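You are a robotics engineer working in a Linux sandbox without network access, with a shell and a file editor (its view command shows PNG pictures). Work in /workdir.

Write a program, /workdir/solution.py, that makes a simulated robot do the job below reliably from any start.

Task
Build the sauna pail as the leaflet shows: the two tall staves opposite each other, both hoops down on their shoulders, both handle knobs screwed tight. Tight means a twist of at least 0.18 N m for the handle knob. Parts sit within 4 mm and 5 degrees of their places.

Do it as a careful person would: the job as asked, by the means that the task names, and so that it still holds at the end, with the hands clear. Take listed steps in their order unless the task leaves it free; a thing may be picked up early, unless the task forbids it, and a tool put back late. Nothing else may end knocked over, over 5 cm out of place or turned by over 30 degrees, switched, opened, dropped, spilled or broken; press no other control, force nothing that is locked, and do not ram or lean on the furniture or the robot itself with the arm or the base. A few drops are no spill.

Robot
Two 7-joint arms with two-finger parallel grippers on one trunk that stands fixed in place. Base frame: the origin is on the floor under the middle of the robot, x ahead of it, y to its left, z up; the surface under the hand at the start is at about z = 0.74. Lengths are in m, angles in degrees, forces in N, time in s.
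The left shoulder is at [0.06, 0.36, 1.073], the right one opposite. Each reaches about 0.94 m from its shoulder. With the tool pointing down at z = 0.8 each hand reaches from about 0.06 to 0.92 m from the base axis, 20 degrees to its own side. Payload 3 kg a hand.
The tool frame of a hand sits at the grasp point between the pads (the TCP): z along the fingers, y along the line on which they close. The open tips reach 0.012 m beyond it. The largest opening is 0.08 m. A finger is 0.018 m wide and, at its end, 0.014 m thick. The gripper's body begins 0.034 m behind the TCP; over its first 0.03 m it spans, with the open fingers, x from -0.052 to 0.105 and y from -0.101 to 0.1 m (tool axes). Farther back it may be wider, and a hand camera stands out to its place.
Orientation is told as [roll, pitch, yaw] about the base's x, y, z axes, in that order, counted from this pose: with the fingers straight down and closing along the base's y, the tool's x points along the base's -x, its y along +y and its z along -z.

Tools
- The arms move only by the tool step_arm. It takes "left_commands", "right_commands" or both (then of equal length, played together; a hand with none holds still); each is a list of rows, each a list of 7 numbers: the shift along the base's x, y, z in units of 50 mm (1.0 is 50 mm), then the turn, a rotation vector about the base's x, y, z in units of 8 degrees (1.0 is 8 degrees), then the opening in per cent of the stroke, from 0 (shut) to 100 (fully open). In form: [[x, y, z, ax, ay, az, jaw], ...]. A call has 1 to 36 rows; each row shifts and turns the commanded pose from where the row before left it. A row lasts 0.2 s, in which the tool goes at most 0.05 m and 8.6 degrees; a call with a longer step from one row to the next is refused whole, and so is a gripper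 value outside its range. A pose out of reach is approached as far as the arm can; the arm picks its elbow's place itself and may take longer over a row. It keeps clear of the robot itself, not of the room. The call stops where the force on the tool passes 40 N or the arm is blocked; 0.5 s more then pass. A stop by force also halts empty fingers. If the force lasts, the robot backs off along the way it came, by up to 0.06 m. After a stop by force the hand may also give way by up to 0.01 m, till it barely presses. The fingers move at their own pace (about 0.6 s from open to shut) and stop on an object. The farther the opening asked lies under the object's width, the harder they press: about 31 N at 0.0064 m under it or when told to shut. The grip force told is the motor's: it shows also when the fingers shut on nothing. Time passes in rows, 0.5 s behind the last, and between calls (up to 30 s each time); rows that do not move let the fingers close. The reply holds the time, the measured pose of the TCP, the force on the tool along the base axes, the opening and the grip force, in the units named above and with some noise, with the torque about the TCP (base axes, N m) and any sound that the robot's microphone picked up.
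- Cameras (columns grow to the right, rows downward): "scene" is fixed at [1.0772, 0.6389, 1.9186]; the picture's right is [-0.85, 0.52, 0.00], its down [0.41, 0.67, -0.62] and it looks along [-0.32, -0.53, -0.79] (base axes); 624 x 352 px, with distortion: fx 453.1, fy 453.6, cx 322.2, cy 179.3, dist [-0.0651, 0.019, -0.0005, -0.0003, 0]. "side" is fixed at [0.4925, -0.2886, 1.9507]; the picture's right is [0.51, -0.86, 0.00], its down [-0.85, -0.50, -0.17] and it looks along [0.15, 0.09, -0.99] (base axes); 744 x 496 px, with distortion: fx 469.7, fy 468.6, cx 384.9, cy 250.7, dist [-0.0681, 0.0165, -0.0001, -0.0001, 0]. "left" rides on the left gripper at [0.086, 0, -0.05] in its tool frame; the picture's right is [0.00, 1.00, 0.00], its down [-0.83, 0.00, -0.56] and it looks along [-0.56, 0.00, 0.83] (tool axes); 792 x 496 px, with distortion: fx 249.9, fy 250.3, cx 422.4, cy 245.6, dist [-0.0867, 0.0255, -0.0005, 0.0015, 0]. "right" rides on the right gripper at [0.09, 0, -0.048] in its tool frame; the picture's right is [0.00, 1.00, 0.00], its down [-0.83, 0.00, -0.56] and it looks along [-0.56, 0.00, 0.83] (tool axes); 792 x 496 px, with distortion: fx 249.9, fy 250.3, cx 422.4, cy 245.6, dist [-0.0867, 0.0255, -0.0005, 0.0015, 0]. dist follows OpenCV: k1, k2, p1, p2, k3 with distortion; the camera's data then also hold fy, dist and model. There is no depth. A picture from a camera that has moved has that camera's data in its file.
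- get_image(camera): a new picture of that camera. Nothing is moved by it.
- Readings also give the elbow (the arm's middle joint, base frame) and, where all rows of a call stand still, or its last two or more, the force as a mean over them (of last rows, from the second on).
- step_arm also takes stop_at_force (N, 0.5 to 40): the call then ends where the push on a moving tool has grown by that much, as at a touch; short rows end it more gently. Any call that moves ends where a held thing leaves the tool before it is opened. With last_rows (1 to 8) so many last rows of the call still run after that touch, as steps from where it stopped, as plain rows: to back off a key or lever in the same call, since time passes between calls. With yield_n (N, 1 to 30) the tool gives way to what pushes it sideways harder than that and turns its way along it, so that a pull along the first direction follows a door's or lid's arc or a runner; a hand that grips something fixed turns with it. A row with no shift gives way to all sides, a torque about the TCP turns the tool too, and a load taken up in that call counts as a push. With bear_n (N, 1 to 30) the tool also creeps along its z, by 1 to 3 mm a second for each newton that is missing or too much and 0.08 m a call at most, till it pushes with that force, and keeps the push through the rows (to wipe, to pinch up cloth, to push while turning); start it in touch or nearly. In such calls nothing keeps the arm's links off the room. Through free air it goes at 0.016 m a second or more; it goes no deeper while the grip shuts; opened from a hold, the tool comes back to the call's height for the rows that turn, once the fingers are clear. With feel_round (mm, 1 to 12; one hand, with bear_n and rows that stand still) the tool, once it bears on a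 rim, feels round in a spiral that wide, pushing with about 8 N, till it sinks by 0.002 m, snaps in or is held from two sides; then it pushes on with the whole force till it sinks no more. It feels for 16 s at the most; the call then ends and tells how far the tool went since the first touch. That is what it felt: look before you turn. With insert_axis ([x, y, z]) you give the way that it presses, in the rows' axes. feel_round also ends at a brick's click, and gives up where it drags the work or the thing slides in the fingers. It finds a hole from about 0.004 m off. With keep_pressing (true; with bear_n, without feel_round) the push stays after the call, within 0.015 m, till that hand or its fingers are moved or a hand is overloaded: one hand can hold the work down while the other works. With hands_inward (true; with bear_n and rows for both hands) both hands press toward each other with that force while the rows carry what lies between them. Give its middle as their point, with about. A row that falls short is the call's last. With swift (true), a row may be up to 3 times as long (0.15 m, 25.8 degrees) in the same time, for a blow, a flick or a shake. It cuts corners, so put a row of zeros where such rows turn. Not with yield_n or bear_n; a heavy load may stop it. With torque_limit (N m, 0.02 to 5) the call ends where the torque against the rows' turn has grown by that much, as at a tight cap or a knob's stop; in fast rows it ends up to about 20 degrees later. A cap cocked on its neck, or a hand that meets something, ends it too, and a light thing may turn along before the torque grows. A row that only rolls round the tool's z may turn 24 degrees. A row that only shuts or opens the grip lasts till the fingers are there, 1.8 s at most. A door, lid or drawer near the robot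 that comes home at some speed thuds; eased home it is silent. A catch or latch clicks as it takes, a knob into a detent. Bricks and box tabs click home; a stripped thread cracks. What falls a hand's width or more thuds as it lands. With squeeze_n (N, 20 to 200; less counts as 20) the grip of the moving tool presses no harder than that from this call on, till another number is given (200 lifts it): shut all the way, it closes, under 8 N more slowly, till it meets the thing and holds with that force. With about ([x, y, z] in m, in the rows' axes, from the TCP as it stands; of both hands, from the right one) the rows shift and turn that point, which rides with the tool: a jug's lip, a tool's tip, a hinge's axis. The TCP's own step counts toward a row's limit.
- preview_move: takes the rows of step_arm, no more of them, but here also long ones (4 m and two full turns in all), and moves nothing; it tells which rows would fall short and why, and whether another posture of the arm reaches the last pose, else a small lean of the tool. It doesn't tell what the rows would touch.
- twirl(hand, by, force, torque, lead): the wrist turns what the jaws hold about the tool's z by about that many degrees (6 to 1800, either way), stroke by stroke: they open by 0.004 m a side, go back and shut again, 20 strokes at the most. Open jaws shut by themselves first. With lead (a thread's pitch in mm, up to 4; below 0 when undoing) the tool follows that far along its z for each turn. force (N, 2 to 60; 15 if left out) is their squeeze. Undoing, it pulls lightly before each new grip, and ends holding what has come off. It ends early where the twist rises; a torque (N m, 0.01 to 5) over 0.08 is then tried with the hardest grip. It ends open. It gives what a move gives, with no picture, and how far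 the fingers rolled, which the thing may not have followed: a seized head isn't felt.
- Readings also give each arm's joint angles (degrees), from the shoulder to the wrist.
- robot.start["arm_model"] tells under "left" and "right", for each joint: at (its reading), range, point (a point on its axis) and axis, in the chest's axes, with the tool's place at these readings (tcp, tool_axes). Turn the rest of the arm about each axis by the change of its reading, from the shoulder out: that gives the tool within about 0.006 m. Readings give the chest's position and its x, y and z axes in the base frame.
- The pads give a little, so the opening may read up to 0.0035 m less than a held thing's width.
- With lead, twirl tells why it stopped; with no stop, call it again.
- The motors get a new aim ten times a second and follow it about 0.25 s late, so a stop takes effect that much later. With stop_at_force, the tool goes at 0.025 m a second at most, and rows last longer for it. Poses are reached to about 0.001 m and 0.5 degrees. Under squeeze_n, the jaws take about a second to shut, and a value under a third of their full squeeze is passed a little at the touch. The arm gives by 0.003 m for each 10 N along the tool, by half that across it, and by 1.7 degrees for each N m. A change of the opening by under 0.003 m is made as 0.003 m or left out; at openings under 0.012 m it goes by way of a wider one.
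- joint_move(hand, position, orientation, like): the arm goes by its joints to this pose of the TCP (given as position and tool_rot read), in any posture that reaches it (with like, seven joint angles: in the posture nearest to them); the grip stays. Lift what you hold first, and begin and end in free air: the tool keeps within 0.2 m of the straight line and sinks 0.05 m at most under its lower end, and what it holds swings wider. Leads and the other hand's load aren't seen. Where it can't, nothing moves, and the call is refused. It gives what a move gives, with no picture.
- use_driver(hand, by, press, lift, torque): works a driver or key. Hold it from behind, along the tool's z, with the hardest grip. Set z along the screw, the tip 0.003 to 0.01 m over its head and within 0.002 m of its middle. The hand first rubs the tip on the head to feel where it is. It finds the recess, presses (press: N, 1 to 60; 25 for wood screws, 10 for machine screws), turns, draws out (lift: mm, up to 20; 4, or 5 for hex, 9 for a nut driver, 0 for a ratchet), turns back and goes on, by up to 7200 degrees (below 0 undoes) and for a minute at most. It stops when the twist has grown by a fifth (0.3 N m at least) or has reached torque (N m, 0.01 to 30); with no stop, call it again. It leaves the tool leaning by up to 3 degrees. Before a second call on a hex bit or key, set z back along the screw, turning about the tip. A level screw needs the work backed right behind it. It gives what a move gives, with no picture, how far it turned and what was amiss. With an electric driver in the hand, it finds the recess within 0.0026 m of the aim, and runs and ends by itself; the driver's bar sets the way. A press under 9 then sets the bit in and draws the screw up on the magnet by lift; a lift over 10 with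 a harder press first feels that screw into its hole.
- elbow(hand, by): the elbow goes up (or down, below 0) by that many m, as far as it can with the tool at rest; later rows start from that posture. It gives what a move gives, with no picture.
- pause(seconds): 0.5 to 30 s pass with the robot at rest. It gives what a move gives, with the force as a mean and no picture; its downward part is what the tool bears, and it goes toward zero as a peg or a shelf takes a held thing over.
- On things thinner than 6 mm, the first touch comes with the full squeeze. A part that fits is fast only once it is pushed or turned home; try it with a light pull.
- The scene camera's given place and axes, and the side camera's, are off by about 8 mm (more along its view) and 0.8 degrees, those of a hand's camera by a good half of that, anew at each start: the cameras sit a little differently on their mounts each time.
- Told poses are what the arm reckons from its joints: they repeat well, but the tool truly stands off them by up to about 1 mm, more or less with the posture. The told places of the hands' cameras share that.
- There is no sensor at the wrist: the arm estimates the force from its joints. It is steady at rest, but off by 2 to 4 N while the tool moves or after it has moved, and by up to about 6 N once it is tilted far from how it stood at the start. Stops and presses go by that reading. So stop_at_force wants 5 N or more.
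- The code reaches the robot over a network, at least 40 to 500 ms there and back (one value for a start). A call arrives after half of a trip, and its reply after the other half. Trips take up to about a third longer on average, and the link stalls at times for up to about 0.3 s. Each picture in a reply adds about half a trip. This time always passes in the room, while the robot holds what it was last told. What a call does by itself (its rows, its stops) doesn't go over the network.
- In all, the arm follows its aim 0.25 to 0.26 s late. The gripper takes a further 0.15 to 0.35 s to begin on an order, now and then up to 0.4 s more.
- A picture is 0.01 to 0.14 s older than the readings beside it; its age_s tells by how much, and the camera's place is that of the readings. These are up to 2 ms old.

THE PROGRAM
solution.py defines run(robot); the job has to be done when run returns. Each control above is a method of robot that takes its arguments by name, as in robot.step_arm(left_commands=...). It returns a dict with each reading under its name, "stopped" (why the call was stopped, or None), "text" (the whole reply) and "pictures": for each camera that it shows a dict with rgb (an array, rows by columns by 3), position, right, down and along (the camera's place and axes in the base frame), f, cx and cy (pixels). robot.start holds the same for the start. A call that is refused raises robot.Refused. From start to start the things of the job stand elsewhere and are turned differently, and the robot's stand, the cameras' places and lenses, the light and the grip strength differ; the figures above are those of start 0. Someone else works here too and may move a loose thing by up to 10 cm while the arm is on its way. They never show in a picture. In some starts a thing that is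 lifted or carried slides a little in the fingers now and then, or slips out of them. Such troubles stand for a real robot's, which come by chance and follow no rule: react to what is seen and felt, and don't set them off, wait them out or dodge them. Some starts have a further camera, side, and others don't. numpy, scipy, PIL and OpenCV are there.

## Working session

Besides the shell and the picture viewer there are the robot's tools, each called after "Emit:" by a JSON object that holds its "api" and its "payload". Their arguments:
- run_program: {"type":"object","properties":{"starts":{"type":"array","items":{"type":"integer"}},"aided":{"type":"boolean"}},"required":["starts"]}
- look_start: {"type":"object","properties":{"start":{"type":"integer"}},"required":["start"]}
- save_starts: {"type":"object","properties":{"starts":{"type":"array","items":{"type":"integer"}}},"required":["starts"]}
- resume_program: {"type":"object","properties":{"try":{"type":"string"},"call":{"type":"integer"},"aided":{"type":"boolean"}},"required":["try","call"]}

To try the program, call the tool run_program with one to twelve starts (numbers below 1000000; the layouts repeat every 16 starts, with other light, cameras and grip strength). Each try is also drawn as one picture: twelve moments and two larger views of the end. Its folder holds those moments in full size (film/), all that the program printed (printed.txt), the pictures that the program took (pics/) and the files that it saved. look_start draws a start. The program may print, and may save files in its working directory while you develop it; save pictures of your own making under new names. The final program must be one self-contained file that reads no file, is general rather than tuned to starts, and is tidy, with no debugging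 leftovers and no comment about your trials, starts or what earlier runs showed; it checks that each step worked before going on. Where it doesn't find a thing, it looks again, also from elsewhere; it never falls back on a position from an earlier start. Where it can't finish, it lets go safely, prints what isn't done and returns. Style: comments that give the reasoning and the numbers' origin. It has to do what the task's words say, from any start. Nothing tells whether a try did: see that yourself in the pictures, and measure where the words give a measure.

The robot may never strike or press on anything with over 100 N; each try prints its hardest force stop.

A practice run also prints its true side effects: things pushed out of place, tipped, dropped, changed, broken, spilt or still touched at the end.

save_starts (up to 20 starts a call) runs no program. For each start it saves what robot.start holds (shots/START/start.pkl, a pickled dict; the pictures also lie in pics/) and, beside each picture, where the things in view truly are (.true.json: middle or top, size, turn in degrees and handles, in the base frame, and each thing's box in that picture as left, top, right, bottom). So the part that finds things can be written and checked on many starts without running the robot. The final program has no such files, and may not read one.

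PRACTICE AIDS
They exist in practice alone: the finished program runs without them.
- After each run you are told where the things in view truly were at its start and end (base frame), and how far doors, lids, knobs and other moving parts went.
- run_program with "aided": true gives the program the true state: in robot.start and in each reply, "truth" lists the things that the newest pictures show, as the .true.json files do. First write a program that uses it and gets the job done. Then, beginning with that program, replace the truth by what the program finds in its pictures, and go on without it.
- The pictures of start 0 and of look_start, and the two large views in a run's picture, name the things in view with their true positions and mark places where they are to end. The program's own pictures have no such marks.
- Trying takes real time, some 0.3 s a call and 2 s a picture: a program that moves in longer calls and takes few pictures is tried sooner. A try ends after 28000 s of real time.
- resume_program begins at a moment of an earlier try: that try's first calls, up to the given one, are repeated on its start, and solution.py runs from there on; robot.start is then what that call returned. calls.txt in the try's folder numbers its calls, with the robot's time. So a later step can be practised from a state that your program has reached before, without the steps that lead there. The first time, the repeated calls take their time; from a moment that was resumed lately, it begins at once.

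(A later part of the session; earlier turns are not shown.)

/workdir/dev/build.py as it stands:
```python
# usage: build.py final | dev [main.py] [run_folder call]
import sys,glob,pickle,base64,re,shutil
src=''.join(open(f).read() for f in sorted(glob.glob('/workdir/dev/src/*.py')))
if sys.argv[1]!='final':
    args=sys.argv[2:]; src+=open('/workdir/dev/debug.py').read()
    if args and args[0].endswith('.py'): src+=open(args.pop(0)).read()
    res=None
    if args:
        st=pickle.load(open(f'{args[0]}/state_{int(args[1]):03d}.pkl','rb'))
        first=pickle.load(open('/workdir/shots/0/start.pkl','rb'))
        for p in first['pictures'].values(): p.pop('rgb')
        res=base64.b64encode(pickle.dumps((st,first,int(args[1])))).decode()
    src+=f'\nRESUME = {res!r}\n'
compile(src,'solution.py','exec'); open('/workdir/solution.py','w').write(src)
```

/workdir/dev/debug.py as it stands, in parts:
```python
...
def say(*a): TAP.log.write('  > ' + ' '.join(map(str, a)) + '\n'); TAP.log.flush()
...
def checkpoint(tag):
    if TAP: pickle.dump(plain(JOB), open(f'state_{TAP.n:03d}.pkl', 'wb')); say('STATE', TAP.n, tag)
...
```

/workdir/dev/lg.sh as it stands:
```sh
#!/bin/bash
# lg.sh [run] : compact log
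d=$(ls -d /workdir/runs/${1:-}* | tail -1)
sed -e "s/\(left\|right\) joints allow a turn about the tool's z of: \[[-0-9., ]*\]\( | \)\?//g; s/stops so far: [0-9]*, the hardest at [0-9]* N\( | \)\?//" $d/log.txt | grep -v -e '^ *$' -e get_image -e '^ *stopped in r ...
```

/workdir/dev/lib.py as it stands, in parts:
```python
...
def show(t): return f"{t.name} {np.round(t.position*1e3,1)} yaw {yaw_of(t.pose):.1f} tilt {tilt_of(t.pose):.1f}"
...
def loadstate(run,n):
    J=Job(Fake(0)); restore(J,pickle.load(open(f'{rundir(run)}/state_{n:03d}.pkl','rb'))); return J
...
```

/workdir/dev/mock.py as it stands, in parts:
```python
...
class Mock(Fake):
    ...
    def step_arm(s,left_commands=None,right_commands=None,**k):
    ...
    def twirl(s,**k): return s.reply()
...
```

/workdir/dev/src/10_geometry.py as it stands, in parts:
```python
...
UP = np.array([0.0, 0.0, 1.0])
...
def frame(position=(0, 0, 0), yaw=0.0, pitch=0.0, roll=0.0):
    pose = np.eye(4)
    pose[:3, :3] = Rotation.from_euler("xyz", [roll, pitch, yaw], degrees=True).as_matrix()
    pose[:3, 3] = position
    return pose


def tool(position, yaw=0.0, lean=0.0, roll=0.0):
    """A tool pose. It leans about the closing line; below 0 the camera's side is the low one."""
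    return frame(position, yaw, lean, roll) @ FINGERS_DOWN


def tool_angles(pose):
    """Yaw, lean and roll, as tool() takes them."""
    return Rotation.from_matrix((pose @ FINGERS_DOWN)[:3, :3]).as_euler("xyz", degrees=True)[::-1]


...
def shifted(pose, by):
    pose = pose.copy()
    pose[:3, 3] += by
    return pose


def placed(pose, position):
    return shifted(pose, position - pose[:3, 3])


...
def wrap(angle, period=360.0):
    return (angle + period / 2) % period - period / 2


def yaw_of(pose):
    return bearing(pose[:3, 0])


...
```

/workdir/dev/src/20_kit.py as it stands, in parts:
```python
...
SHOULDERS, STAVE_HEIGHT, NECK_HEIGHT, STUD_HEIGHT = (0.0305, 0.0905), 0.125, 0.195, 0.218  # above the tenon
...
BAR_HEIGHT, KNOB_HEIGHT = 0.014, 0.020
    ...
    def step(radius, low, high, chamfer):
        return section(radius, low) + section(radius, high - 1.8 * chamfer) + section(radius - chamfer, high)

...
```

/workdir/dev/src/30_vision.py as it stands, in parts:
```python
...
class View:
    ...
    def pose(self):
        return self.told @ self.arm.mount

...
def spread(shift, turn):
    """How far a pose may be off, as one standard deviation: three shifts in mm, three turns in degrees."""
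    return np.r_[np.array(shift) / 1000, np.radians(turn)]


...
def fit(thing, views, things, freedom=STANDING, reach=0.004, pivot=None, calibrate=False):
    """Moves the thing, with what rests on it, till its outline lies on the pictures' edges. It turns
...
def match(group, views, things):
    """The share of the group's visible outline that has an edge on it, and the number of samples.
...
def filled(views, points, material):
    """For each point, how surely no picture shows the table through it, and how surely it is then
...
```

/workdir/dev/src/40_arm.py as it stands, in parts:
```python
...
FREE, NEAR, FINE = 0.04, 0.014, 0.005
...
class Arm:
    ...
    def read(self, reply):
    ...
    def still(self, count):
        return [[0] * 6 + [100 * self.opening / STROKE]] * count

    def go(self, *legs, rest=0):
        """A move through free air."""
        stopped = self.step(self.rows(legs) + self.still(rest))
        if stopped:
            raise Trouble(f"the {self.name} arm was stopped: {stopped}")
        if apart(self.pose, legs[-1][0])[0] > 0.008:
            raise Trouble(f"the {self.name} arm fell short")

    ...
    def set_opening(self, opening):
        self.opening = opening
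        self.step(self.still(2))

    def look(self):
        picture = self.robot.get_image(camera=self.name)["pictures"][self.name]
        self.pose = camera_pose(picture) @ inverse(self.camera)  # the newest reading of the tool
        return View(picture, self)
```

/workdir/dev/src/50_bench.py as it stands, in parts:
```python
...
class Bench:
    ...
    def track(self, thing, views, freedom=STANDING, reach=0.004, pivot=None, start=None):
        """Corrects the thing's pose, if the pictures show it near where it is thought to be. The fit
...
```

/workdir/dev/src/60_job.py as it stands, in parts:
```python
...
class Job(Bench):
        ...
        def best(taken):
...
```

```bash
cd /workdir; for r in 011_start4 012_start4 016_start4 011_start0 011_start3; do echo == $r; grep -o '^#[0-9]* .* w=[0-9.]* g=[0-9.]*' runs/$r/log.txt | sed -e 's/ t=.* w=/ /; s/g=//' | awk '$3>5{printf "%s:%s:%s ", $1,$2*1000,$3}' | cut -c1-1500; echo; done
```

```text
== 011_start4
#29:10.2:21.1 #30:10.2:21.4 #31:10.2:21.0 #33:10.2:21.1 #35:10.2:20.5 #41:10.2:20.7 #42:10.2:20.8 #43:10.2:20.9 #45:10.2:20.6 #47:10.2:20.7 #55:11.8:21.3 #56:11.8:21.2 #58:11.8:21.0 #60:11.8:20.0 #66:12:20.6 #67:12:20.8 #69:12:20.6 #71:12:21.0 #77:12:21.1 #78:12:21.5 #80:12:21.3 #82:12:20.8 #88:12:21.1 #89:12:21.0 #91:12:21.1 #93:12:21.0 #99:11.8:21.8 #100:11.8:20.4 #101:11.8:21.0 #103:11.8:20.7 #105:11.8:21.3 #112:11.8:20.6 #113:11.8:20.5 #114:11.8:21.2 #116:11.8:21.2 #118:11.8:20.8 #124:12:20.9 #125:12:21.0 #127:12:21.0 #129:12:20.8 #135:12:20.8 #136:12:20.8 #138:12:21.0 #140:12:21.2 #147:12:20.8 #148:12:21.1 #149:12:21.2 #151:12:20.8 #153:12:21.0 #160:11.8:20.1 #161:11.8:21.2 #162:11.8:21.0 #164:11.8:20.7 #166:11.8:21.6 #183:14:21.5 #184:14:20.7 #186:14:21.2 #188:14:20.9 #190:14:21.0 #192:14:21.2 #199:13.6:21.0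 #200:13.7:21.1 #202:13.7:21.3 #204:13.7:20.9 #206:13.7:21.6 #208:13.7:20.8 

== 012_start4
#215:2:21.0 #216:1.8:21.8 #218:1.8:21.1 #220:1.8:20.9 #222:1.8:20.5 #224:2:20.9 #231:25.3:20.6 #232:25.3:21.1 #234:25.3:21.4 #236:25.3:20.9 #237:25.3:20.7 

== 016_start4
#231:25.3:21.1 #232:25.3:21.0 #234:25.3:20.8 #239:25.5:20.8 #240:25.5:20.9 #241:25.5:20.7 #243:25.5:20.2 #245:25.5:21.0 #247:25.5:20.7 #249:25.5:21.3 #256:29.8:20.9 #257:29.8:20.3 #259:29.8:20.8 

== 011_start0
#29:10.1:30.9 #30:10.1:30.9 #31:10.1:30.7 #33:10.1:31.2 #35:10.1:30.9 #41:10.1:31.0 #42:10.1:30.9 #43:10.1:31.7 #45:10.1:31.5 #47:10.1:31.0 #54:11.8:30.5 #55:11.8:31.3 #57:11.8:31.0 #59:11.8:31.2 #65:12:30.8 #66:12:31.5 #68:12:31.1 #70:12:30.8 #76:12:30.6 #77:12:31.2 #79:12:31.5 #81:12:31.6 #87:12:31.2 #88:12:30.6 #89:12:31.4 #91:12:31.5 #93:12:30.3 #100:11.8:31.0 #101:11.8:31.0 #102:11.8:31.6 #104:11.8:30.6 

== 011_start3
#23:10.3:31.5 #24:10.3:32.2 #25:10.3:32.2 #27:10.3:32.3 #29:10.3:32.2 #35:10.3:32.3 #36:10.3:31.4 #37:10.3:31.8 #39:10.3:32.0 #41:10.3:32.0 #47:11.6:31.5 #48:11.6:32.0 #50:11.6:31.3 #52:11.6:32.6 #59:11.9:31.6 #60:11.9:31.6 #62:11.9:31.8 #64:11.9:32.1 #70:11.9:32.2 #71:11.9:31.7 #73:11.9:32.4 #75:11.9:31.9 #81:11.9:32.0 #82:11.9:32.1 #84:11.9:31.8 #86:11.9:32.1 #93:11.6:31.8 #94:11.6:32.1 #95:11.6:32.0 #97:11.6:32.1 #99:11.6:31.8 
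```

```bash
cd /workdir; dev/lg.sh 011_start4 | sed -n 20,75p | cut -c1-220
```

```text
 > arrived [1. -0.2 0.2] [0.2 0.4 0.1] posture (-58, 0, (0.65), ([0.34, -0.3 , 1.23])) elbow [0.34 -0.31 1.23]
#16 t=46.6 right rows=19 p=[0.7823, -0.2077, 0.8698] r=[0.0, -24.8, -49.7] F=[0.3, 1.2, -0.4] w=0.0799 g=0.1
#17 t=47.8 elbow right rows=0 {'by': 0.019082036205103625} p=[0.7822, -0.2078, 0.8699] r=[-0.1, -25.1, -49.8] F=[0.2, 0.3, -1.8] w=0.0799 g=0.1
 > arrived [0.8 0. -0.3] [0. -0.1 -0.2] posture (90, 1, (0.621), ([0.33, -0.29, 1.25])) elbow [0.31 -0.24 1.24]
 > mount right [3.1 -2.7 -3.5] [-0.2 -0.2 -0.] pail [783.1 -208.6 740.7] yaw -13.6 tilt 0.1
 > STATE 18 bring_near 
#19 t=51.3 right rows=12 p=[0.7724, -0.2115, 0.8054] r=[0.1, 0.1, 11.7] F=[-0.4, 0.5, -1.4] w=0.0601 g=0.0
 > arrived [1. -0.6 0.3] [-0.1 0.1 0.1] posture (0, 0, (0.644), ([0.35, -0.3 , 1.21])) elbow [0.36 -0.32 1.2]
 > track pail ok 1.00 n=319 moved [0.2 0.1 0.1] [-0. -0.1 -0.] -> pail [783.3 -208.5 740.8] yaw -13.7 tilt 0.1
#21 t=53.9 right rows=8 touch p=[0.7741, -0.2101, 0.781] r=[0.1, 0.1, 11.6] F=[-0.3, 0.3, 0.3] w=0.0601 g=0.1 stop=row 8: TOUCH
#22 t=56.4 right rows=10 {'bear_n': 10} p=[0.7346, -0.2185, 0.781] r=[0.0, -0.4, 11.6] F=[2.9, 0.3, 9.1] w=0.0599 g=0.0
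#23 t=59.2 right rows=11 p=[0.7307, -0.2188, 0.8747] r=[0.0, 0.1, 11.9] F=[-0.8, 0.0, -1.1] w=0.0601 g=0.0
 > track pail ok 1.00 n=374 moved [1.9 0.7 -0.1] [-0. 0. 0.1] -> pail [742.5 -217.3 740.7] yaw -13.6 tilt 0.0
 > STATE 24 choose_handle 
 > STATE 24 set_stave tall stave [-90. -30. 0.] 6
#25 t=64.4 right rows=14 p=[0.6682, 0.1805, 1.0203] r=[-0.2, -29.9, 89.4] F=[-1.1, 1.5, -0.4] w=0.036 g=0.0
#26 t=65.7 elbow right rows=0 {'by': 0.018260958335020394} p=[0.669, 0.1798, 1.0207] r=[-0.1, -30.0, 89.8] F=[-0.6, -0.2, 0.9] w=0.036 g=0.1
 > arrived [-0. -0.9 -0.9] [-0. -0. -0.3] posture (-66, 1, (0.674), ([0.28, -0.19, 1.24])) elbow [0.3 -0.22 1.24]
 > track rack ok 0.93 n=242 moved [-1.2 -0.7 0.6] [-0.1 0.1 -0.1] -> rack [635.2 101.7 740.5] yaw 179.4 tilt 0.1
#28 t=68.6 right rows=11 p=[0.668, 0.1806, 0.953] r=[-0.1, -30.0, 89.3] F=[-1.4, 0.7, 0.0] w=0.036 g=0.0
#29 t=70.0 right rows=2 p=[0.668, 0.1806, 0.953] r=[-0.1, -30.0, 89.3] F=[-1.6, 0.5, -0.1] w=0.0102 g=21.1
#30 t=78.2 right rows=36 p=[0.6612, -0.242, 1.0182] r=[-0.2, -29.9, 106.2] F=[-0.9, 0.1, -0.8] w=0.0102 g=21.4
#31 t=79.2 right rows=2 p=[0.6612, -0.2417, 1.0143] r=[-0.1, -29.9, 106.2] F=[-0.8, 0.0, -0.8] w=0.0102 g=21.0
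 > arrived [0.6 -0.2 0.1] [0.2 0.1 0.2] posture (-118, 1, (0.564), ([0.24, -0.35, 1.35])) elbow [0.24 -0.38 1.35]
 > track tall stave ok 0.94 n=81 moved [0.1 0.1 0.9] [0.1 0.1 0.5] -> tall stave [661.9 -241.6 829.] yaw -163.4 tilt 0.2
 > track pail ok 1.00 n=189 moved [0.3 0.5 -0.2] [0. -0. -0.] -> pail [742.7 -216.7 740.5] yaw 16.4 tilt 0.0
#33 t=82.2 right rows=11 touch p=[0.6606, -0.241, 0.9801] r=[-0.1, -29.9, 106.2] F=[-0.9, 0.4, 0.2] w=0.0102 g=21.1
 > track tall stave ok 0.92 n=77 moved [0. 0.3 0.] [0. 0. 0.] -> tall stave [661.5 -240.9 794.7] yaw -163.4 tilt 0.2
 > track pail ok 1.00 n=197 moved [0.2 0.3 -0.] [0. -0. 0.1] -> pail [742.8 -216.3 740.5] yaw 16.4 tilt 0.1
#35 t=85.3 right rows=12 touch p=[0.6662, -0.2392, 0.9538] r=[0.2, -30.2, 106.0] F=[-1.4, 0.0, 6.5] w=0.0102 g=20.5
 > track tall stave ok 0.92 n=72 moved [0.1 1.5 0.2] [0.5 -0.1 -0.1] -> tall stave [666.4 -240. 769.] yaw -163.6 tilt 0.3
 > track pail ok 1.00 n=196 moved [-0. -0.2 0.1] [0. -0. -0.1] -> pail [742.8 -216.5 740.7] yaw 16.4 tilt 0.1
#37 t=87.3 right rows=2 p=[0.6662, -0.2393, 0.9538] r=[0.2, -30.2, 106.0] F=[-1.0, -0.5, 0.5] w=0.0363 g=0.0
 > STATE 37 set_stave tall stave [-90. -40. 0.] 0
#38 t=93.7 right rows=25 p=[0.6696, 0.2337, 1.0174] r=[0.1, -39.9, 89.5] F=[-0.9, -0.4, -0.1] w=0.0363 g=0.2
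 > arrived [2.1 -0.1 2.5] [-0.2 0.1 0.] posture (-70, 2, (0.689), ([0.29, -0.17, 1.21])) elbow [0.31 -0.2 1.21]
 > track rack ok 0.96 n=165 moved [-0.9 -1.1 -0.] [-0.1 -0.1 0.4] -> rack [636.1 102.7 740.5] yaw 179.8 tilt 0.1
#40 t=96.6 right rows=11 p=[0.6682, 0.2336, 0.9538] r=[0.1, -39.9, 89.5] F=[-1.6, 1.3, 0.3] w=0.0363 g=0.1
#41 t=98.0 right rows=2 p=[0.668, 0.2337, 0.9538] r=[-0.1, -40.2, 89.7] F=[-1.2, 1.0, -0.7] w=0.0102 g=20.7
#42 t=105.2 right rows=32 p=[0.8238, -0.1922, 1.014] r=[-0.3, -40.0, -73.3] F=[0.7, -0.2, -0.8] w=0.0102 g=20.8
#43 t=106.8 elbow right rows=0 {'by': 0.0334194377329875} p=[0.824, -0.1929, 1.0152] r=[-0.2, -40.0, -73.3] F=[0.1, 0.4, -0.5] w=0.0102 g=20.9
 > arrived [-0.4 -0.2 -0.3] [0.1 -0. -0.3] posture (102, 2, (0.706), ([0.34, -0.25, 1.19])) elbow [0.33 -0.22 1.19]
 > track tall stave ok 0.98 n=103 moved [-0.3 -0.8 0.5] [-0.4 0.3 -0.2] -> tall stave [823.6 -193.7 829.4] yaw 16.3 tilt 0.7
 > track pail ok 0.98 n=227 moved [-1.1 -0.8 0.2] [-0.1 0.1 -0.2] -> pail [742. -217.6 740.9] yaw 16.2 tilt 0.1
#45 t=109.8 right rows=11 touch p=[0.8231, -0.1944, 0.9796] r=[0.7, -39.3, -73.9] F=[1.1, -0.3, 0.2] w=0.0102 g=20.6
 > track tall stave ok 0.95 n=100 moved [0. 0. 0.] [-0. -0. -0.] -> tall stave [824.6 -192.7 794.2] yaw 16.3 tilt 0.3
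 > track pail ok 0.99 n=209 moved [0.1 -0.2 0.1] [-0. 0. -0.] -> pail [742.2 -217.8 741.] yaw 16.2 tilt 0.1
#47 t=113.0 right rows=12 touch p=[0.8175, -0.1957, 0.9545] r=[0.2, -39.9, -73.6] F=[-0.5, 0.4, 5.4] w=0.0102 g=20.7
 > track tall stave ok 0.94 n=93 moved [-0.2 -0.4 -0.] [-0.1 0. -0.1] -> tall stave [818.4 -196.4 769.1] yaw 16.2 tilt 0.5
 > track pail ok 0.99 n=190 moved [0. 0.4 0.1] [0. 0. 0.2] -> pail [742.1 -217.4 741.1] yaw 16.4 tilt 0.1
#49 t=115.0 right rows=2 p=[0.8176, -0.1958, 0.9546] r=[0.2, -39.8, -73.6] F=[-0.2, 0.3, 0.0] w=0.0363 g=0.0
 > STATE 49 set_stave short stave [-90. -30. 0.] 1
#50 t=124.8 right rows=36 p=[0.601, 0.0181, 0.9495] r=[0.0, -30.0, 89.5] F=[-1.1, 0.8, 0.0] w=0.0363 g=0.1
#51 t=126.2 right rows=4 p=[0.6011, 0.0186, 0.9238] r=[0.0, -30.0, 89.5] F=[-0.8, -0.2, -0.9] w=0.0363 g=0.0
#52 t=127.5 elbow right rows=0 {'by': 0.02164133909832433} p=[0.6012, 0.0187, 0.9242] r=[0.0, -30.1, 89.5] F=[-0.6, 0.1, 0.0] w=0.0363 g=0.2
 > arrived [1. 1. 3.1] [0.2 0. 0.3] posture (-94, 0, (0.535), ([0.24, -0.25, 1.33])) elbow [0.26 -0.3 1.32]
```

```bash
cd /workdir; for r in 018 019 020; do echo == $r; grep '^#' runs/${r}_start4/log.txt | grep -v get_image | sed -e 's/^\(#[0-9]*\) .* p=\[[^,]*, [^,]*, \([^]]*\)\] r=\[[^,]*, [^,]*, \([^]]*\)\] F=\(\[[^]]*\]\) M=\(\[[^]]*\]\) w=\([0-9.]*\).*/\1 z=\2 yaw=\3 M=\5 w=\6/' | head -32; done; grep -A2 '^#280' runs/019_start4/log.txt
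```

```text
== 018
#273 z=0.9951 yaw=16.8 M=[-0.13, -0.09, 0.05] w=0.0501
#274 z=0.9923 yaw=-93.6 M=[-0.18, -0.31, 0.05] w=0.047
#276 z=0.9926 yaw=43.2 M=[-0.11, -0.3, 0.16] w=0.0468
#278 z=0.9925 yaw=43.2 M=[-0.12, -0.32, 0.15] w=0.0288
#279 z=0.9925 yaw=41.9 M=[-0.19, -0.31, 0.29] w=0.0288
#280 z=0.9925 yaw=40.6 M=[-0.18, -0.36, 0.36] w=0.0288
#281 z=0.9925 yaw=39.2 M=[-0.15, -0.24, 0.4] w=0.0288
#282 z=0.9926 yaw=37.4 M=[0.01, -0.14, 0.38] w=0.0288
#283 z=0.9925 yaw=35.8 M=[0.0, -0.19, 0.37] w=0.029
#284 z=0.9925 yaw=34.2 M=[-0.03, -0.31, 0.32] w=0.0291
#285 z=0.9925 yaw=32.3 M=[0.01, -0.24, 0.28] w=0.0293
#286 z=0.9925 yaw=30.9 M=[0.03, -0.26, 0.34] w=0.0293
#288 z=0.9926 yaw=30.4 M=[-0.1, -0.26, 0.13] w=0.0503
== 019
#274 z=0.9932 yaw=16.5 M=[-0.1, -0.17, 0.12] w=0.047
#276 z=0.9928 yaw=76.2 M=[-0.06, -0.34, 0.04] w=0.0466
#278 z=0.9929 yaw=76.2 M=[-0.07, -0.34, 0.04] w=0.0295
#279 z=0.9921 yaw=76.2 M=[-0.03, -0.43, 0.01] w=0.0297
#280 z=0.9922 yaw=70.6 M=[-0.25, -0.36, 0.16] w=0.0294
#281 z=0.9916 yaw=70.7 M=[-0.2, -0.36, 0.14] w=0.0454
#283 z=0.9915 yaw=70.7 M=[-0.19, -0.37, 0.13] w=0.0298
#284 z=0.9914 yaw=70.6 M=[-0.2, -0.25, 0.1] w=0.0298
#285 z=0.9907 yaw=58.6 M=[-0.11, -0.22, 0.02] w=0.0291
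#286 z=0.9902 yaw=58.7 M=[-0.01, -0.31, 0.1] w=0.0451
#288 z=0.9907 yaw=58.7 M=[-0.05, -0.16, 0.12] w=0.0291
#289 z=0.9908 yaw=58.6 M=[-0.22, -0.23, 0.12] w=0.0291
#290 z=0.9908 yaw=54.9 M=[-0.22, -0.15, 0.17] w=0.0291
#291 z=0.9906 yaw=54.9 M=[-0.1, -0.18, 0.12] w=0.0451
#293 z=0.9908 yaw=54.9 M=[-0.07, -0.19, 0.14] w=0.0291
#294 z=0.9905 yaw=54.8 M=[-0.12, -0.07, 0.11] w=0.0291
#295 z=0.9905 yaw=56.5 M=[-0.04, -0.19, -0.04] w=0.0291
#296 z=0.9905 yaw=58.6 M=[-0.11, -0.05, -0.04] w=0.0291
#297 z=0.9905 yaw=60.8 M=[-0.04, -0.26, -0.02] w=0.0291
#298 z=0.9905 yaw=62.5 M=[-0.14, -0.31, -0.07] w=0.0291
#299 z=0.9905 yaw=64.8 M=[-0.13, -0.34, -0.07] w=0.0291
#300 z=0.9904 yaw=66.6 M=[-0.05, -0.29, -0.09] w=0.0291
#301 z=0.9904 yaw=68.6 M=[0.05, -0.31, -0.04] w=0.0291
#302 z=0.9903 yaw=71.0 M=[0.08, -0.33, 0.0] w=0.0291
#303 z=0.9903 yaw=73.0 M=[0.02, -0.61, -0.01] w=0.0291
#304 z=0.9903 yaw=74.9 M=[-0.26, -0.37, -0.02] w=0.0291
#305 z=0.9903 yaw=76.9 M=[0.04, -0.28, -0.05] w=0.0291
#306 z=0.9903 yaw=79.0 M=[0.04, -0.35, 0.02] w=0.0291
#307 z=0.9903 yaw=79.0 M=[-0.08, -0.3, 0.04] w=0.0501
== 020
#293 z=0.9905 yaw=54.9 M=[-0.12, -0.19, 0.13] w=0.0291
#294 z=0.9905 yaw=54.8 M=[-0.19, -0.14, 0.14] w=0.0291
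#295 z=0.9904 yaw=54.9 M=[-0.25, -0.04, 0.17] w=0.0291
#296 z=0.9904 yaw=52.4 M=[-0.12, -0.25, 0.32] w=0.0291
#297 z=0.9903 yaw=49.4 M=[-0.1, -0.26, 0.33] w=0.0291
#298 z=0.9903 yaw=46.7 M=[-0.16, -0.3, 0.35] w=0.0291
#299 z=0.99 yaw=43.8 M=[-0.09, -0.36, 0.46] w=0.0293
#300 z=0.9899 yaw=40.2 M=[0.1, -0.19, 0.18] w=0.0293
#301 z=0.9899 yaw=37.3 M=[-0.02, -0.27, 0.21] w=0.0293
#302 z=0.9897 yaw=34.2 M=[-0.03, -0.33, 0.09] w=0.0293
#303 z=0.9897 yaw=31.4 M=[-0.15, -0.26, 0.08] w=0.0293
#304 z=0.9897 yaw=28.3 M=[-0.03, -0.3, 0.03] w=0.0293
#305 z=0.9897 yaw=25.2 M=[0.1, -0.39, 0.08] w=0.0293
#306 z=0.9897 yaw=22.1 M=[-0.07, -0.24, 0.14] w=0.0293
#307 z=0.9896 yaw=19.4 M=[-0.05, -0.25, 0.14] w=0.0293
#308 z=0.9886 yaw=16.6 M=[-0.03, -0.19, 0.26] w=0.0295
#309 z=0.9879 yaw=13.6 M=[-0.2, -0.27, 0.35] w=0.0298
#310 z=0.9868 yaw=10.5 M=[-0.16, -0.13, 0.32] w=0.03
#311 z=0.9861 yaw=7.4 M=[-0.14, -0.09, 0.39] w=0.03
#312 z=0.9847 yaw=4.4 M=[-0.28, -0.33, 0.24] w=0.0301
#313 z=0.9837 yaw=1.6 M=[-0.56, -0.05, 0.33] w=0.0301
#314 z=0.9835 yaw=-1.0 M=[-0.6, -0.13, 0.52] w=0.0302
#315 z=0.9834 yaw=-4.1 M=[-0.54, -0.09, 0.59] w=0.0302
#316 z=0.9826 yaw=-4.2 M=[-0.18, -0.2, 0.04] w=0.0501
#318 z=0.9827 yaw=-3.6 M=[-0.05, -0.18, 0.33] w=0.0302
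#319 z=0.9779 yaw=-4.0 M=[-0.09, -0.28, 0.5] w=0.0302
#320 z=0.9779 yaw=-4.1 M=[-0.15, -0.22, 0.46] w=0.0302
#321 z=0.9776 yaw=-1.9 M=[-0.07, -0.16, 0.06] w=0.0301
#322 z=0.9777 yaw=0.8 M=[-0.07, -0.29, -0.08] w=0.0301
#323 z=0.9776 yaw=3.4 M=[-0.15, -0.25, -0.15] w=0.0301
#324 z=0.9702 yaw=7.3 M=[0.03, -0.34, 0.32] w=0.0265
#325 z=0.9697 yaw=9.9 M=[0.01, -0.15, 0.07] w=0.0262
#280 t=862.1 step_arm right rows=25 {'bear_n': 15, 'torque_limit': 0.32} p=[0.6657, -0.24, 0.9922] r=[1.3, 1.0, 70.6] F=[-2.9, 0.0, 0.9] M=[-0.25, -0.36, 0.16] w=0.0294 g=21.1 q=[0, 18, 12, 107, -4, 57, -56] stop=stopped in row 4 (right hand): the torque grew by the amount asked; the commanded pose is now the measured one
    right joints allow a turn about the tool's z of: [180.0, -160.0] | stopped in row 4 (right hand): the torque grew by the amount asked; the commanded pose is now the measured one
#281 t=863.5 step_arm right rows=2 {} p=[0.6671, -0.2395, 0.9916] r=[1.3, 1.0, 70.7] F=[-1.2, 0.7, 0.4] M=[-0.2, -0.36, 0.14] w=0.0454 g=0.0 q=[0, 18, 12, 107, -4, 57, -56] stop=None
```

```bash
cd /workdir; ls runs/018_start4/state* runs/019_start4/state* runs/017_start4/state*; cat > dev/m7.py <<'EOF'
def MAIN(robot):
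    J = Job(robot); R = J.right
    R.read(robot.step_arm(right_commands=[[0,0,0,0,0,0,62]]))
    p = R.pose.copy()
    R.go((placed(p, np.r_[p[:2,3], 0.9951]), FINE))
    for k in range(3):
        r = R.read(robot.twirl(hand='right', by=1440, force=15, torque=0.06, lead=1.0))
        if r['stopped']: break
    R.opening = 0.05; R.step(R.still(2))
    checkpoint('seated')
EOF
python - <<'EOF'
exec(open('dev/lib.py').read())
J=loadstate(17,272); print([show(k) for k in J.knobs], J.right.held and J.right.held.name, [k.parent and k.parent.name for k in J.knobs], J.right.opening)
EOF
python dev/build.py dev dev/m7.py runs/017_start4 272
```

```text
runs/017_start4/state_264.pkl
runs/017_start4/state_272.pkl
runs/018_start4/state_273.pkl
runs/018_start4/state_277.pkl
runs/018_start4/state_289.pkl
runs/019_start4/state_292.pkl
runs/019_start4/state_308.pkl
['knob [ 663.6 -240.4 1011.2] yaw 16.8 tilt 0.7', 'knob [ 569.6 -358.2  738. ] yaw 15.3 tilt 0.0'] knob ['right', None] 0.05
```

Emit:
{"api": "resume_program", "payload": {"try": "017_start4", "call": 272}}

```text
start 4: the program ran to its end; ended at 885 s after 5 calls; force stops 0; side effects: none; picture: runs/021_start4/film.png
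truly, at the start (base frame, m): pail bottom middle [0.782, -0.209, 0.754], turned -74.0 degrees; tall handle stave middle [0.664, 0.233, 0.866], turned 89.0 degrees; short stave middle [0.595, -0.032, 0.819], turned 89.0 degrees; short stave middle [0.596, 0.021, 0.819], turned 89.0 degrees; short stave middle [0.596, 0.074, 0.819], turned 89.0 degrees; short stave middle [0.597, 0.127, 0.819], turned 89.0 degrees; short stave middle [0.598, 0.18, 0.819], turned 89.0 degrees; tall handle stave middle [0.664, 0.18, 0.866], turned 89.0 degrees; short stave middle [0.598, 0.233, 0.819], turned 89.0 degrees; short stave middle [0.661, -0.032, 0.819], turned 89.0 degrees; short stave middle [0.662, 0.021, 0.819], turned 89.0 degrees; short stave middle [0.662, 0.074, 0.819], turned 89.0 degrees; short stave middle [0.663, 0.127, 0.819], turned 89.0 degrees; wide hoop middle [0.808, 0.086, 0.752], turned -95.0 degrees; narrow hoop middle [0.825, -0.454, 0.747], turned -91.0 degrees; pail liner middle [0.619, -0.553, 0.809], turned -85.0 degrees
truly, at the end (base frame, m): pail bottom middle [0.742, -0.218, 0.754], turned -74.0 degrees; tall handle stave middle [0.822, -0.194, 0.867], turned -74.0 degrees; short stave middle [0.661, -0.198, 0.82], turned 77.0 degrees; short stave middle [0.8, -0.157, 0.82], turned -44.0 degrees; short stave middle [0.681, -0.159, 0.82], turned 46.0 degrees; short stave middle [0.719, -0.137, 0.82], turned 16.0 degrees; short stave middle [0.762, -0.136, 0.82], turned -14.0 degrees; tall handle stave middle [0.661, -0.242, 0.867], turned 105.0 degrees; short stave middle [0.684, -0.279, 0.82], turned 136.0 degrees; short stave middle [0.824, -0.237, 0.82], turned -103.0 degrees; short stave middle [0.803, -0.276, 0.82], turned -133.0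 degrees; short stave middle [0.766, -0.299, 0.82], turned -164.0 degrees; short stave middle [0.722, -0.299, 0.82], turned 166.0 degrees; wide hoop middle [0.742, -0.218, 0.81], turned -74.0 degrees; narrow hoop middle [0.743, -0.218, 0.865], turned -73.0 degrees; pail liner middle [0.741, -0.218, 0.837], turned -37.0 degrees
calls 277 clock 884.6 cpu 1
```

```bash
cd /workdir; dev/lg.sh 021 | cut -c1-250; cat > dev/m7.py <<'EOF'
def MAIN(robot):
    J = Job(robot); R = J.right; K = J.knobs[0]
    R.held = None; K.parent = J.pail; K.local = J.filled[6].local @ frame((NECK_HEIGHT + BAR_HEIGHT) * UP)
    R.opening = 0.05; R.step(R.still(2))
    def measure():
        R.go((shifted(R.pose, 0.015 * UP), FINE), rest=1)
        v = [R.look()]; J.track(J.pail, v); base = J.pail.pose @ J.filled[6].local @ frame((NECK_HEIGHT + BAR_HEIGHT) * UP); best = []
        for yaw in range(0, 60, 10):
            K.pose = base @ frame(yaw=yaw); fit(K, v, J.things, spread((1.5, 1.5, 1), (0.1, 0.1, 10)), 0.003)
            best.append((J.match(K, v), K.pose))
        say('KNOB', [(round(m, 2), round(wrap(yaw_of(p) - yaw_of(J.pail.pose), 60), 1)) for m, p in best], 'pail', round(yaw_of(J.pail.pose), 1))
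        K.pose = max(best, key=lambda b: b[0])[1]
    def mz(n=3):
        return round(float(np.mean([robot.step_arm(right_commands=R.still(2))['right_moment'][2] for _ in range(n)])), 3)
    for stroke in range(6):
        measure()
        yaw = tool_angles(R.pose)[0]; yaw = 40 + wrap(yaw_of(K.pose) - 40, 60)
        p = tool(K.position + 0.0145 * UP, yaw + 3)
        R.go((shifted(p, 0.015 * UP), FINE), (p, FINE), (tool(p[:3, 3], yaw), FINE))
        R.set_opening(0.0); out = []
        for k in range(9):
            r = R.read(robot.step_arm(right_commands=[[0, 0, 0, 0, 0, -0.3 * (k > 1), 0]] + R.still(4), bear_n=10))
            out.append((r['right_tool_rot'][2], r['right_moment'][2]))
        say('SWEEP', R.width, out)
        R.set_opening(0.05)
    measure()
EOF
python dev/build.py dev dev/m7.py runs/021_start4 277
```

```text
#273 t=757.1 right rows=1 p=[0.6635, -0.2408, 1.0255] r=[-0.6, 0.3, 16.8] F=[-1.1, 0.6, 0.0] w=0.0501 g=0.0
#274 t=759.5 right rows=9 p=[0.6636, -0.2406, 0.9957] r=[-0.6, 0.3, 16.8] F=[0.1, 0.0, 0.8] w=0.0501 g=0.0
#275 t=825.4 twirl right rows=0 {'by': 1440, 'force': 15, 'torque': 0.06, 'lead': 1.0} p=[0.663, -0.241, 0.9942] r=[0.1, 0.3, 38.9] F=[0.0, 0.1, -0.4] w=0.0456 g=0.0
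 fingers rolled: 459.0 | strokes: 8
#276 t=883.7 twirl right rows=0 {'by': 1440, 'force': 15, 'torque': 0.06, 'lead': 1.0} p=[0.6661, -0.2403, 0.9921] r=[-0.3, 0.4, 22.8] F=[-0.7, 0.6, -0.2] w=0.0461 g=0.0 stop=the twist at the wrist rose to the torque asked for
 fingers rolled: 598.0 | strokes: 6 | stopped: the twist at the wrist rose to the torque asked for
#277 t=884.6 right rows=2 p=[0.6661, -0.2403, 0.9921] r=[-0.4, 0.4, 22.8] F=[-0.7, 0.6, -0.2] w=0.05 g=0.0
 > STATE 277 seated
 > STATE 277 end
```

Emit:
{"api": "resume_program", "payload": {"try": "021_start4", "call": 277}}

```text
start 4: the program ran to its end; ended at 1027 s after 87 calls; force stops 0; side effects: none; picture: runs/022_start4/film.png
truly, at the start (base frame, m): pail bottom middle [0.782, -0.209, 0.754], turned -74.0 degrees; tall handle stave middle [0.664, 0.233, 0.866], turned 89.0 degrees; short stave middle [0.595, -0.032, 0.819], turned 89.0 degrees; short stave middle [0.596, 0.021, 0.819], turned 89.0 degrees; short stave middle [0.596, 0.074, 0.819], turned 89.0 degrees; short stave middle [0.597, 0.127, 0.819], turned 89.0 degrees; short stave middle [0.598, 0.18, 0.819], turned 89.0 degrees; tall handle stave middle [0.664, 0.18, 0.866], turned 89.0 degrees; short stave middle [0.598, 0.233, 0.819], turned 89.0 degrees; short stave middle [0.661, -0.032, 0.819], turned 89.0 degrees; short stave middle [0.662, 0.021, 0.819], turned 89.0 degrees; short stave middle [0.662, 0.074, 0.819], turned 89.0 degrees; short stave middle [0.663, 0.127, 0.819], turned 89.0 degrees; wide hoop middle [0.808, 0.086, 0.752], turned -95.0 degrees; narrow hoop middle [0.825, -0.454, 0.747], turned -91.0 degrees; pail liner middle [0.619, -0.553, 0.809], turned -85.0 degrees
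truly, at the end (base frame, m): pail bottom middle [0.743, -0.217, 0.754], turned -75.0 degrees; tall handle stave middle [0.824, -0.195, 0.867], turned -74.0 degrees; short stave middle [0.662, -0.196, 0.82], turned 76.0 degrees; short stave middle [0.802, -0.157, 0.82], turned -44.0 degrees; short stave middle [0.683, -0.158, 0.82], turned 45.0 degrees; short stave middle [0.721, -0.137, 0.82], turned 15.0 degrees; short stave middle [0.764, -0.136, 0.82], turned -15.0 degrees; tall handle stave middle [0.661, -0.239, 0.867], turned 103.0 degrees; short stave middle [0.684, -0.278, 0.82], turned 135.0 degrees; short stave middle [0.824, -0.238, 0.82], turned -104.0 degrees; short stave middle [0.803, -0.276, 0.82], turned -134.0 degrees; short stave middle [0.765, -0.299, 0.82], turned -164.0 degrees; short stave middle [0.721, -0.298, 0.82], turned 165.0 degrees; wide hoop middle [0.743, -0.217, 0.81], turned -76.0 degrees; narrow hoop middle [0.743, -0.218, 0.865], turned -74.0 degrees; pail liner middle [0.742, -0.217, 0.837], turned -38.0 degrees
calls 364 clock 1026.5 cpu 5
```

```bash
cd /workdir; grep -e KNOB -e SWEEP -e EXC -e ound runs/022_start4/log.txt | sed 's/np.float64//g; s/[()]//g'
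```

```text
  > KNOB [0.92, 8.9, 0.92, 9.1, 0.92, 9.2, 0.92, 9.9, 0.8, -12.7, 0.92, 8.7] pail 17.0
  > SWEEP 0.0295 [26.2, 0.05, 26.2, 0.04, 23.8, 0.09, 21.3, 0.13, 18.9, 0.18, 16.6, 0.15, 14.3, 0.12, 11.9, 0.2, 9.5, 0.2]
  > KNOB [0.9, -4.1, 0.91, -3.8, 0.9, -3.7, 0.74, -23.0, 0.91, -4.3, 0.91, -4.3] pail 16.2
  > SWEEP 0.0298 [12.4, 0.07, 12.3, 0.06, 10.3, 0.24, 8.1, 0.27, 5.6, 0.34, 3.2, 0.37, 0.8, 0.32, -1.7, 0.29, -4.4, 0.35]
  > KNOB [0.82, -12.0, 0.85, -11.4, 0.85, -10.3, 0.87, -14.2, 0.86, -13.6, 0.89, -12.1] pail 15.7
  > SWEEP 0.0291 [63.3, 0.02, 63.3, 0.02, 61.6, 0.27, 59.2, 0.28, 56.6, 0.27, 54.1, 0.14, 51.7, 0.11, 49.2, 0.09, 46.8, 0.13]
  > KNOB [0.91, -13.8, 0.89, -13.6, 0.94, -18.3, 0.88, -14.1, 0.91, -14.2, 0.91, -14.0] pail 15.6
  > SWEEP 0.0288 [57.7, -0.03, 57.7, -0.02, 55.3, 0.09, 53.0, 0.13, 50.5, 0.18, 48.2, 0.12, 46.1, 0.24, 43.5, 0.34, 41.4, 0.32]
  > KNOB [0.94, -15.9, 0.94, -15.8, 0.93, -17.4, 0.93, -16.8, 0.93, -16.4, 0.94, -16.1] pail 15.6
  > SWEEP 0.0288 [59.6, -0.01, 59.6, -0.01, 57.4, 0.13, 55.2, 0.21, 52.6, 0.16, 50.2, 0.17, 47.9, 0.08, 45.5, 0.09, 42.9, 0.27]
  > KNOB [0.93, -15.8, 0.92, -16.2, 0.94, -18.2, 0.9, -17.0, 0.93, -16.4, 0.92, -15.9] pail 15.5
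  > SWEEP 0.0288 [57.5, 0.04, 57.5, 0.03, 55.5, 0.29, 52.8, 0.18, 50.4, 0.11, 48.1, 0.1, 45.5, 0.12, 43.2, 0.07, 41.1, 0.25]
  > KNOB [0.91, -17.8, 0.91, -17.4, 0.94, -18.4, 0.93, -18.5, 0.94, -18.3, 0.94, -17.9] pail 15.3
```

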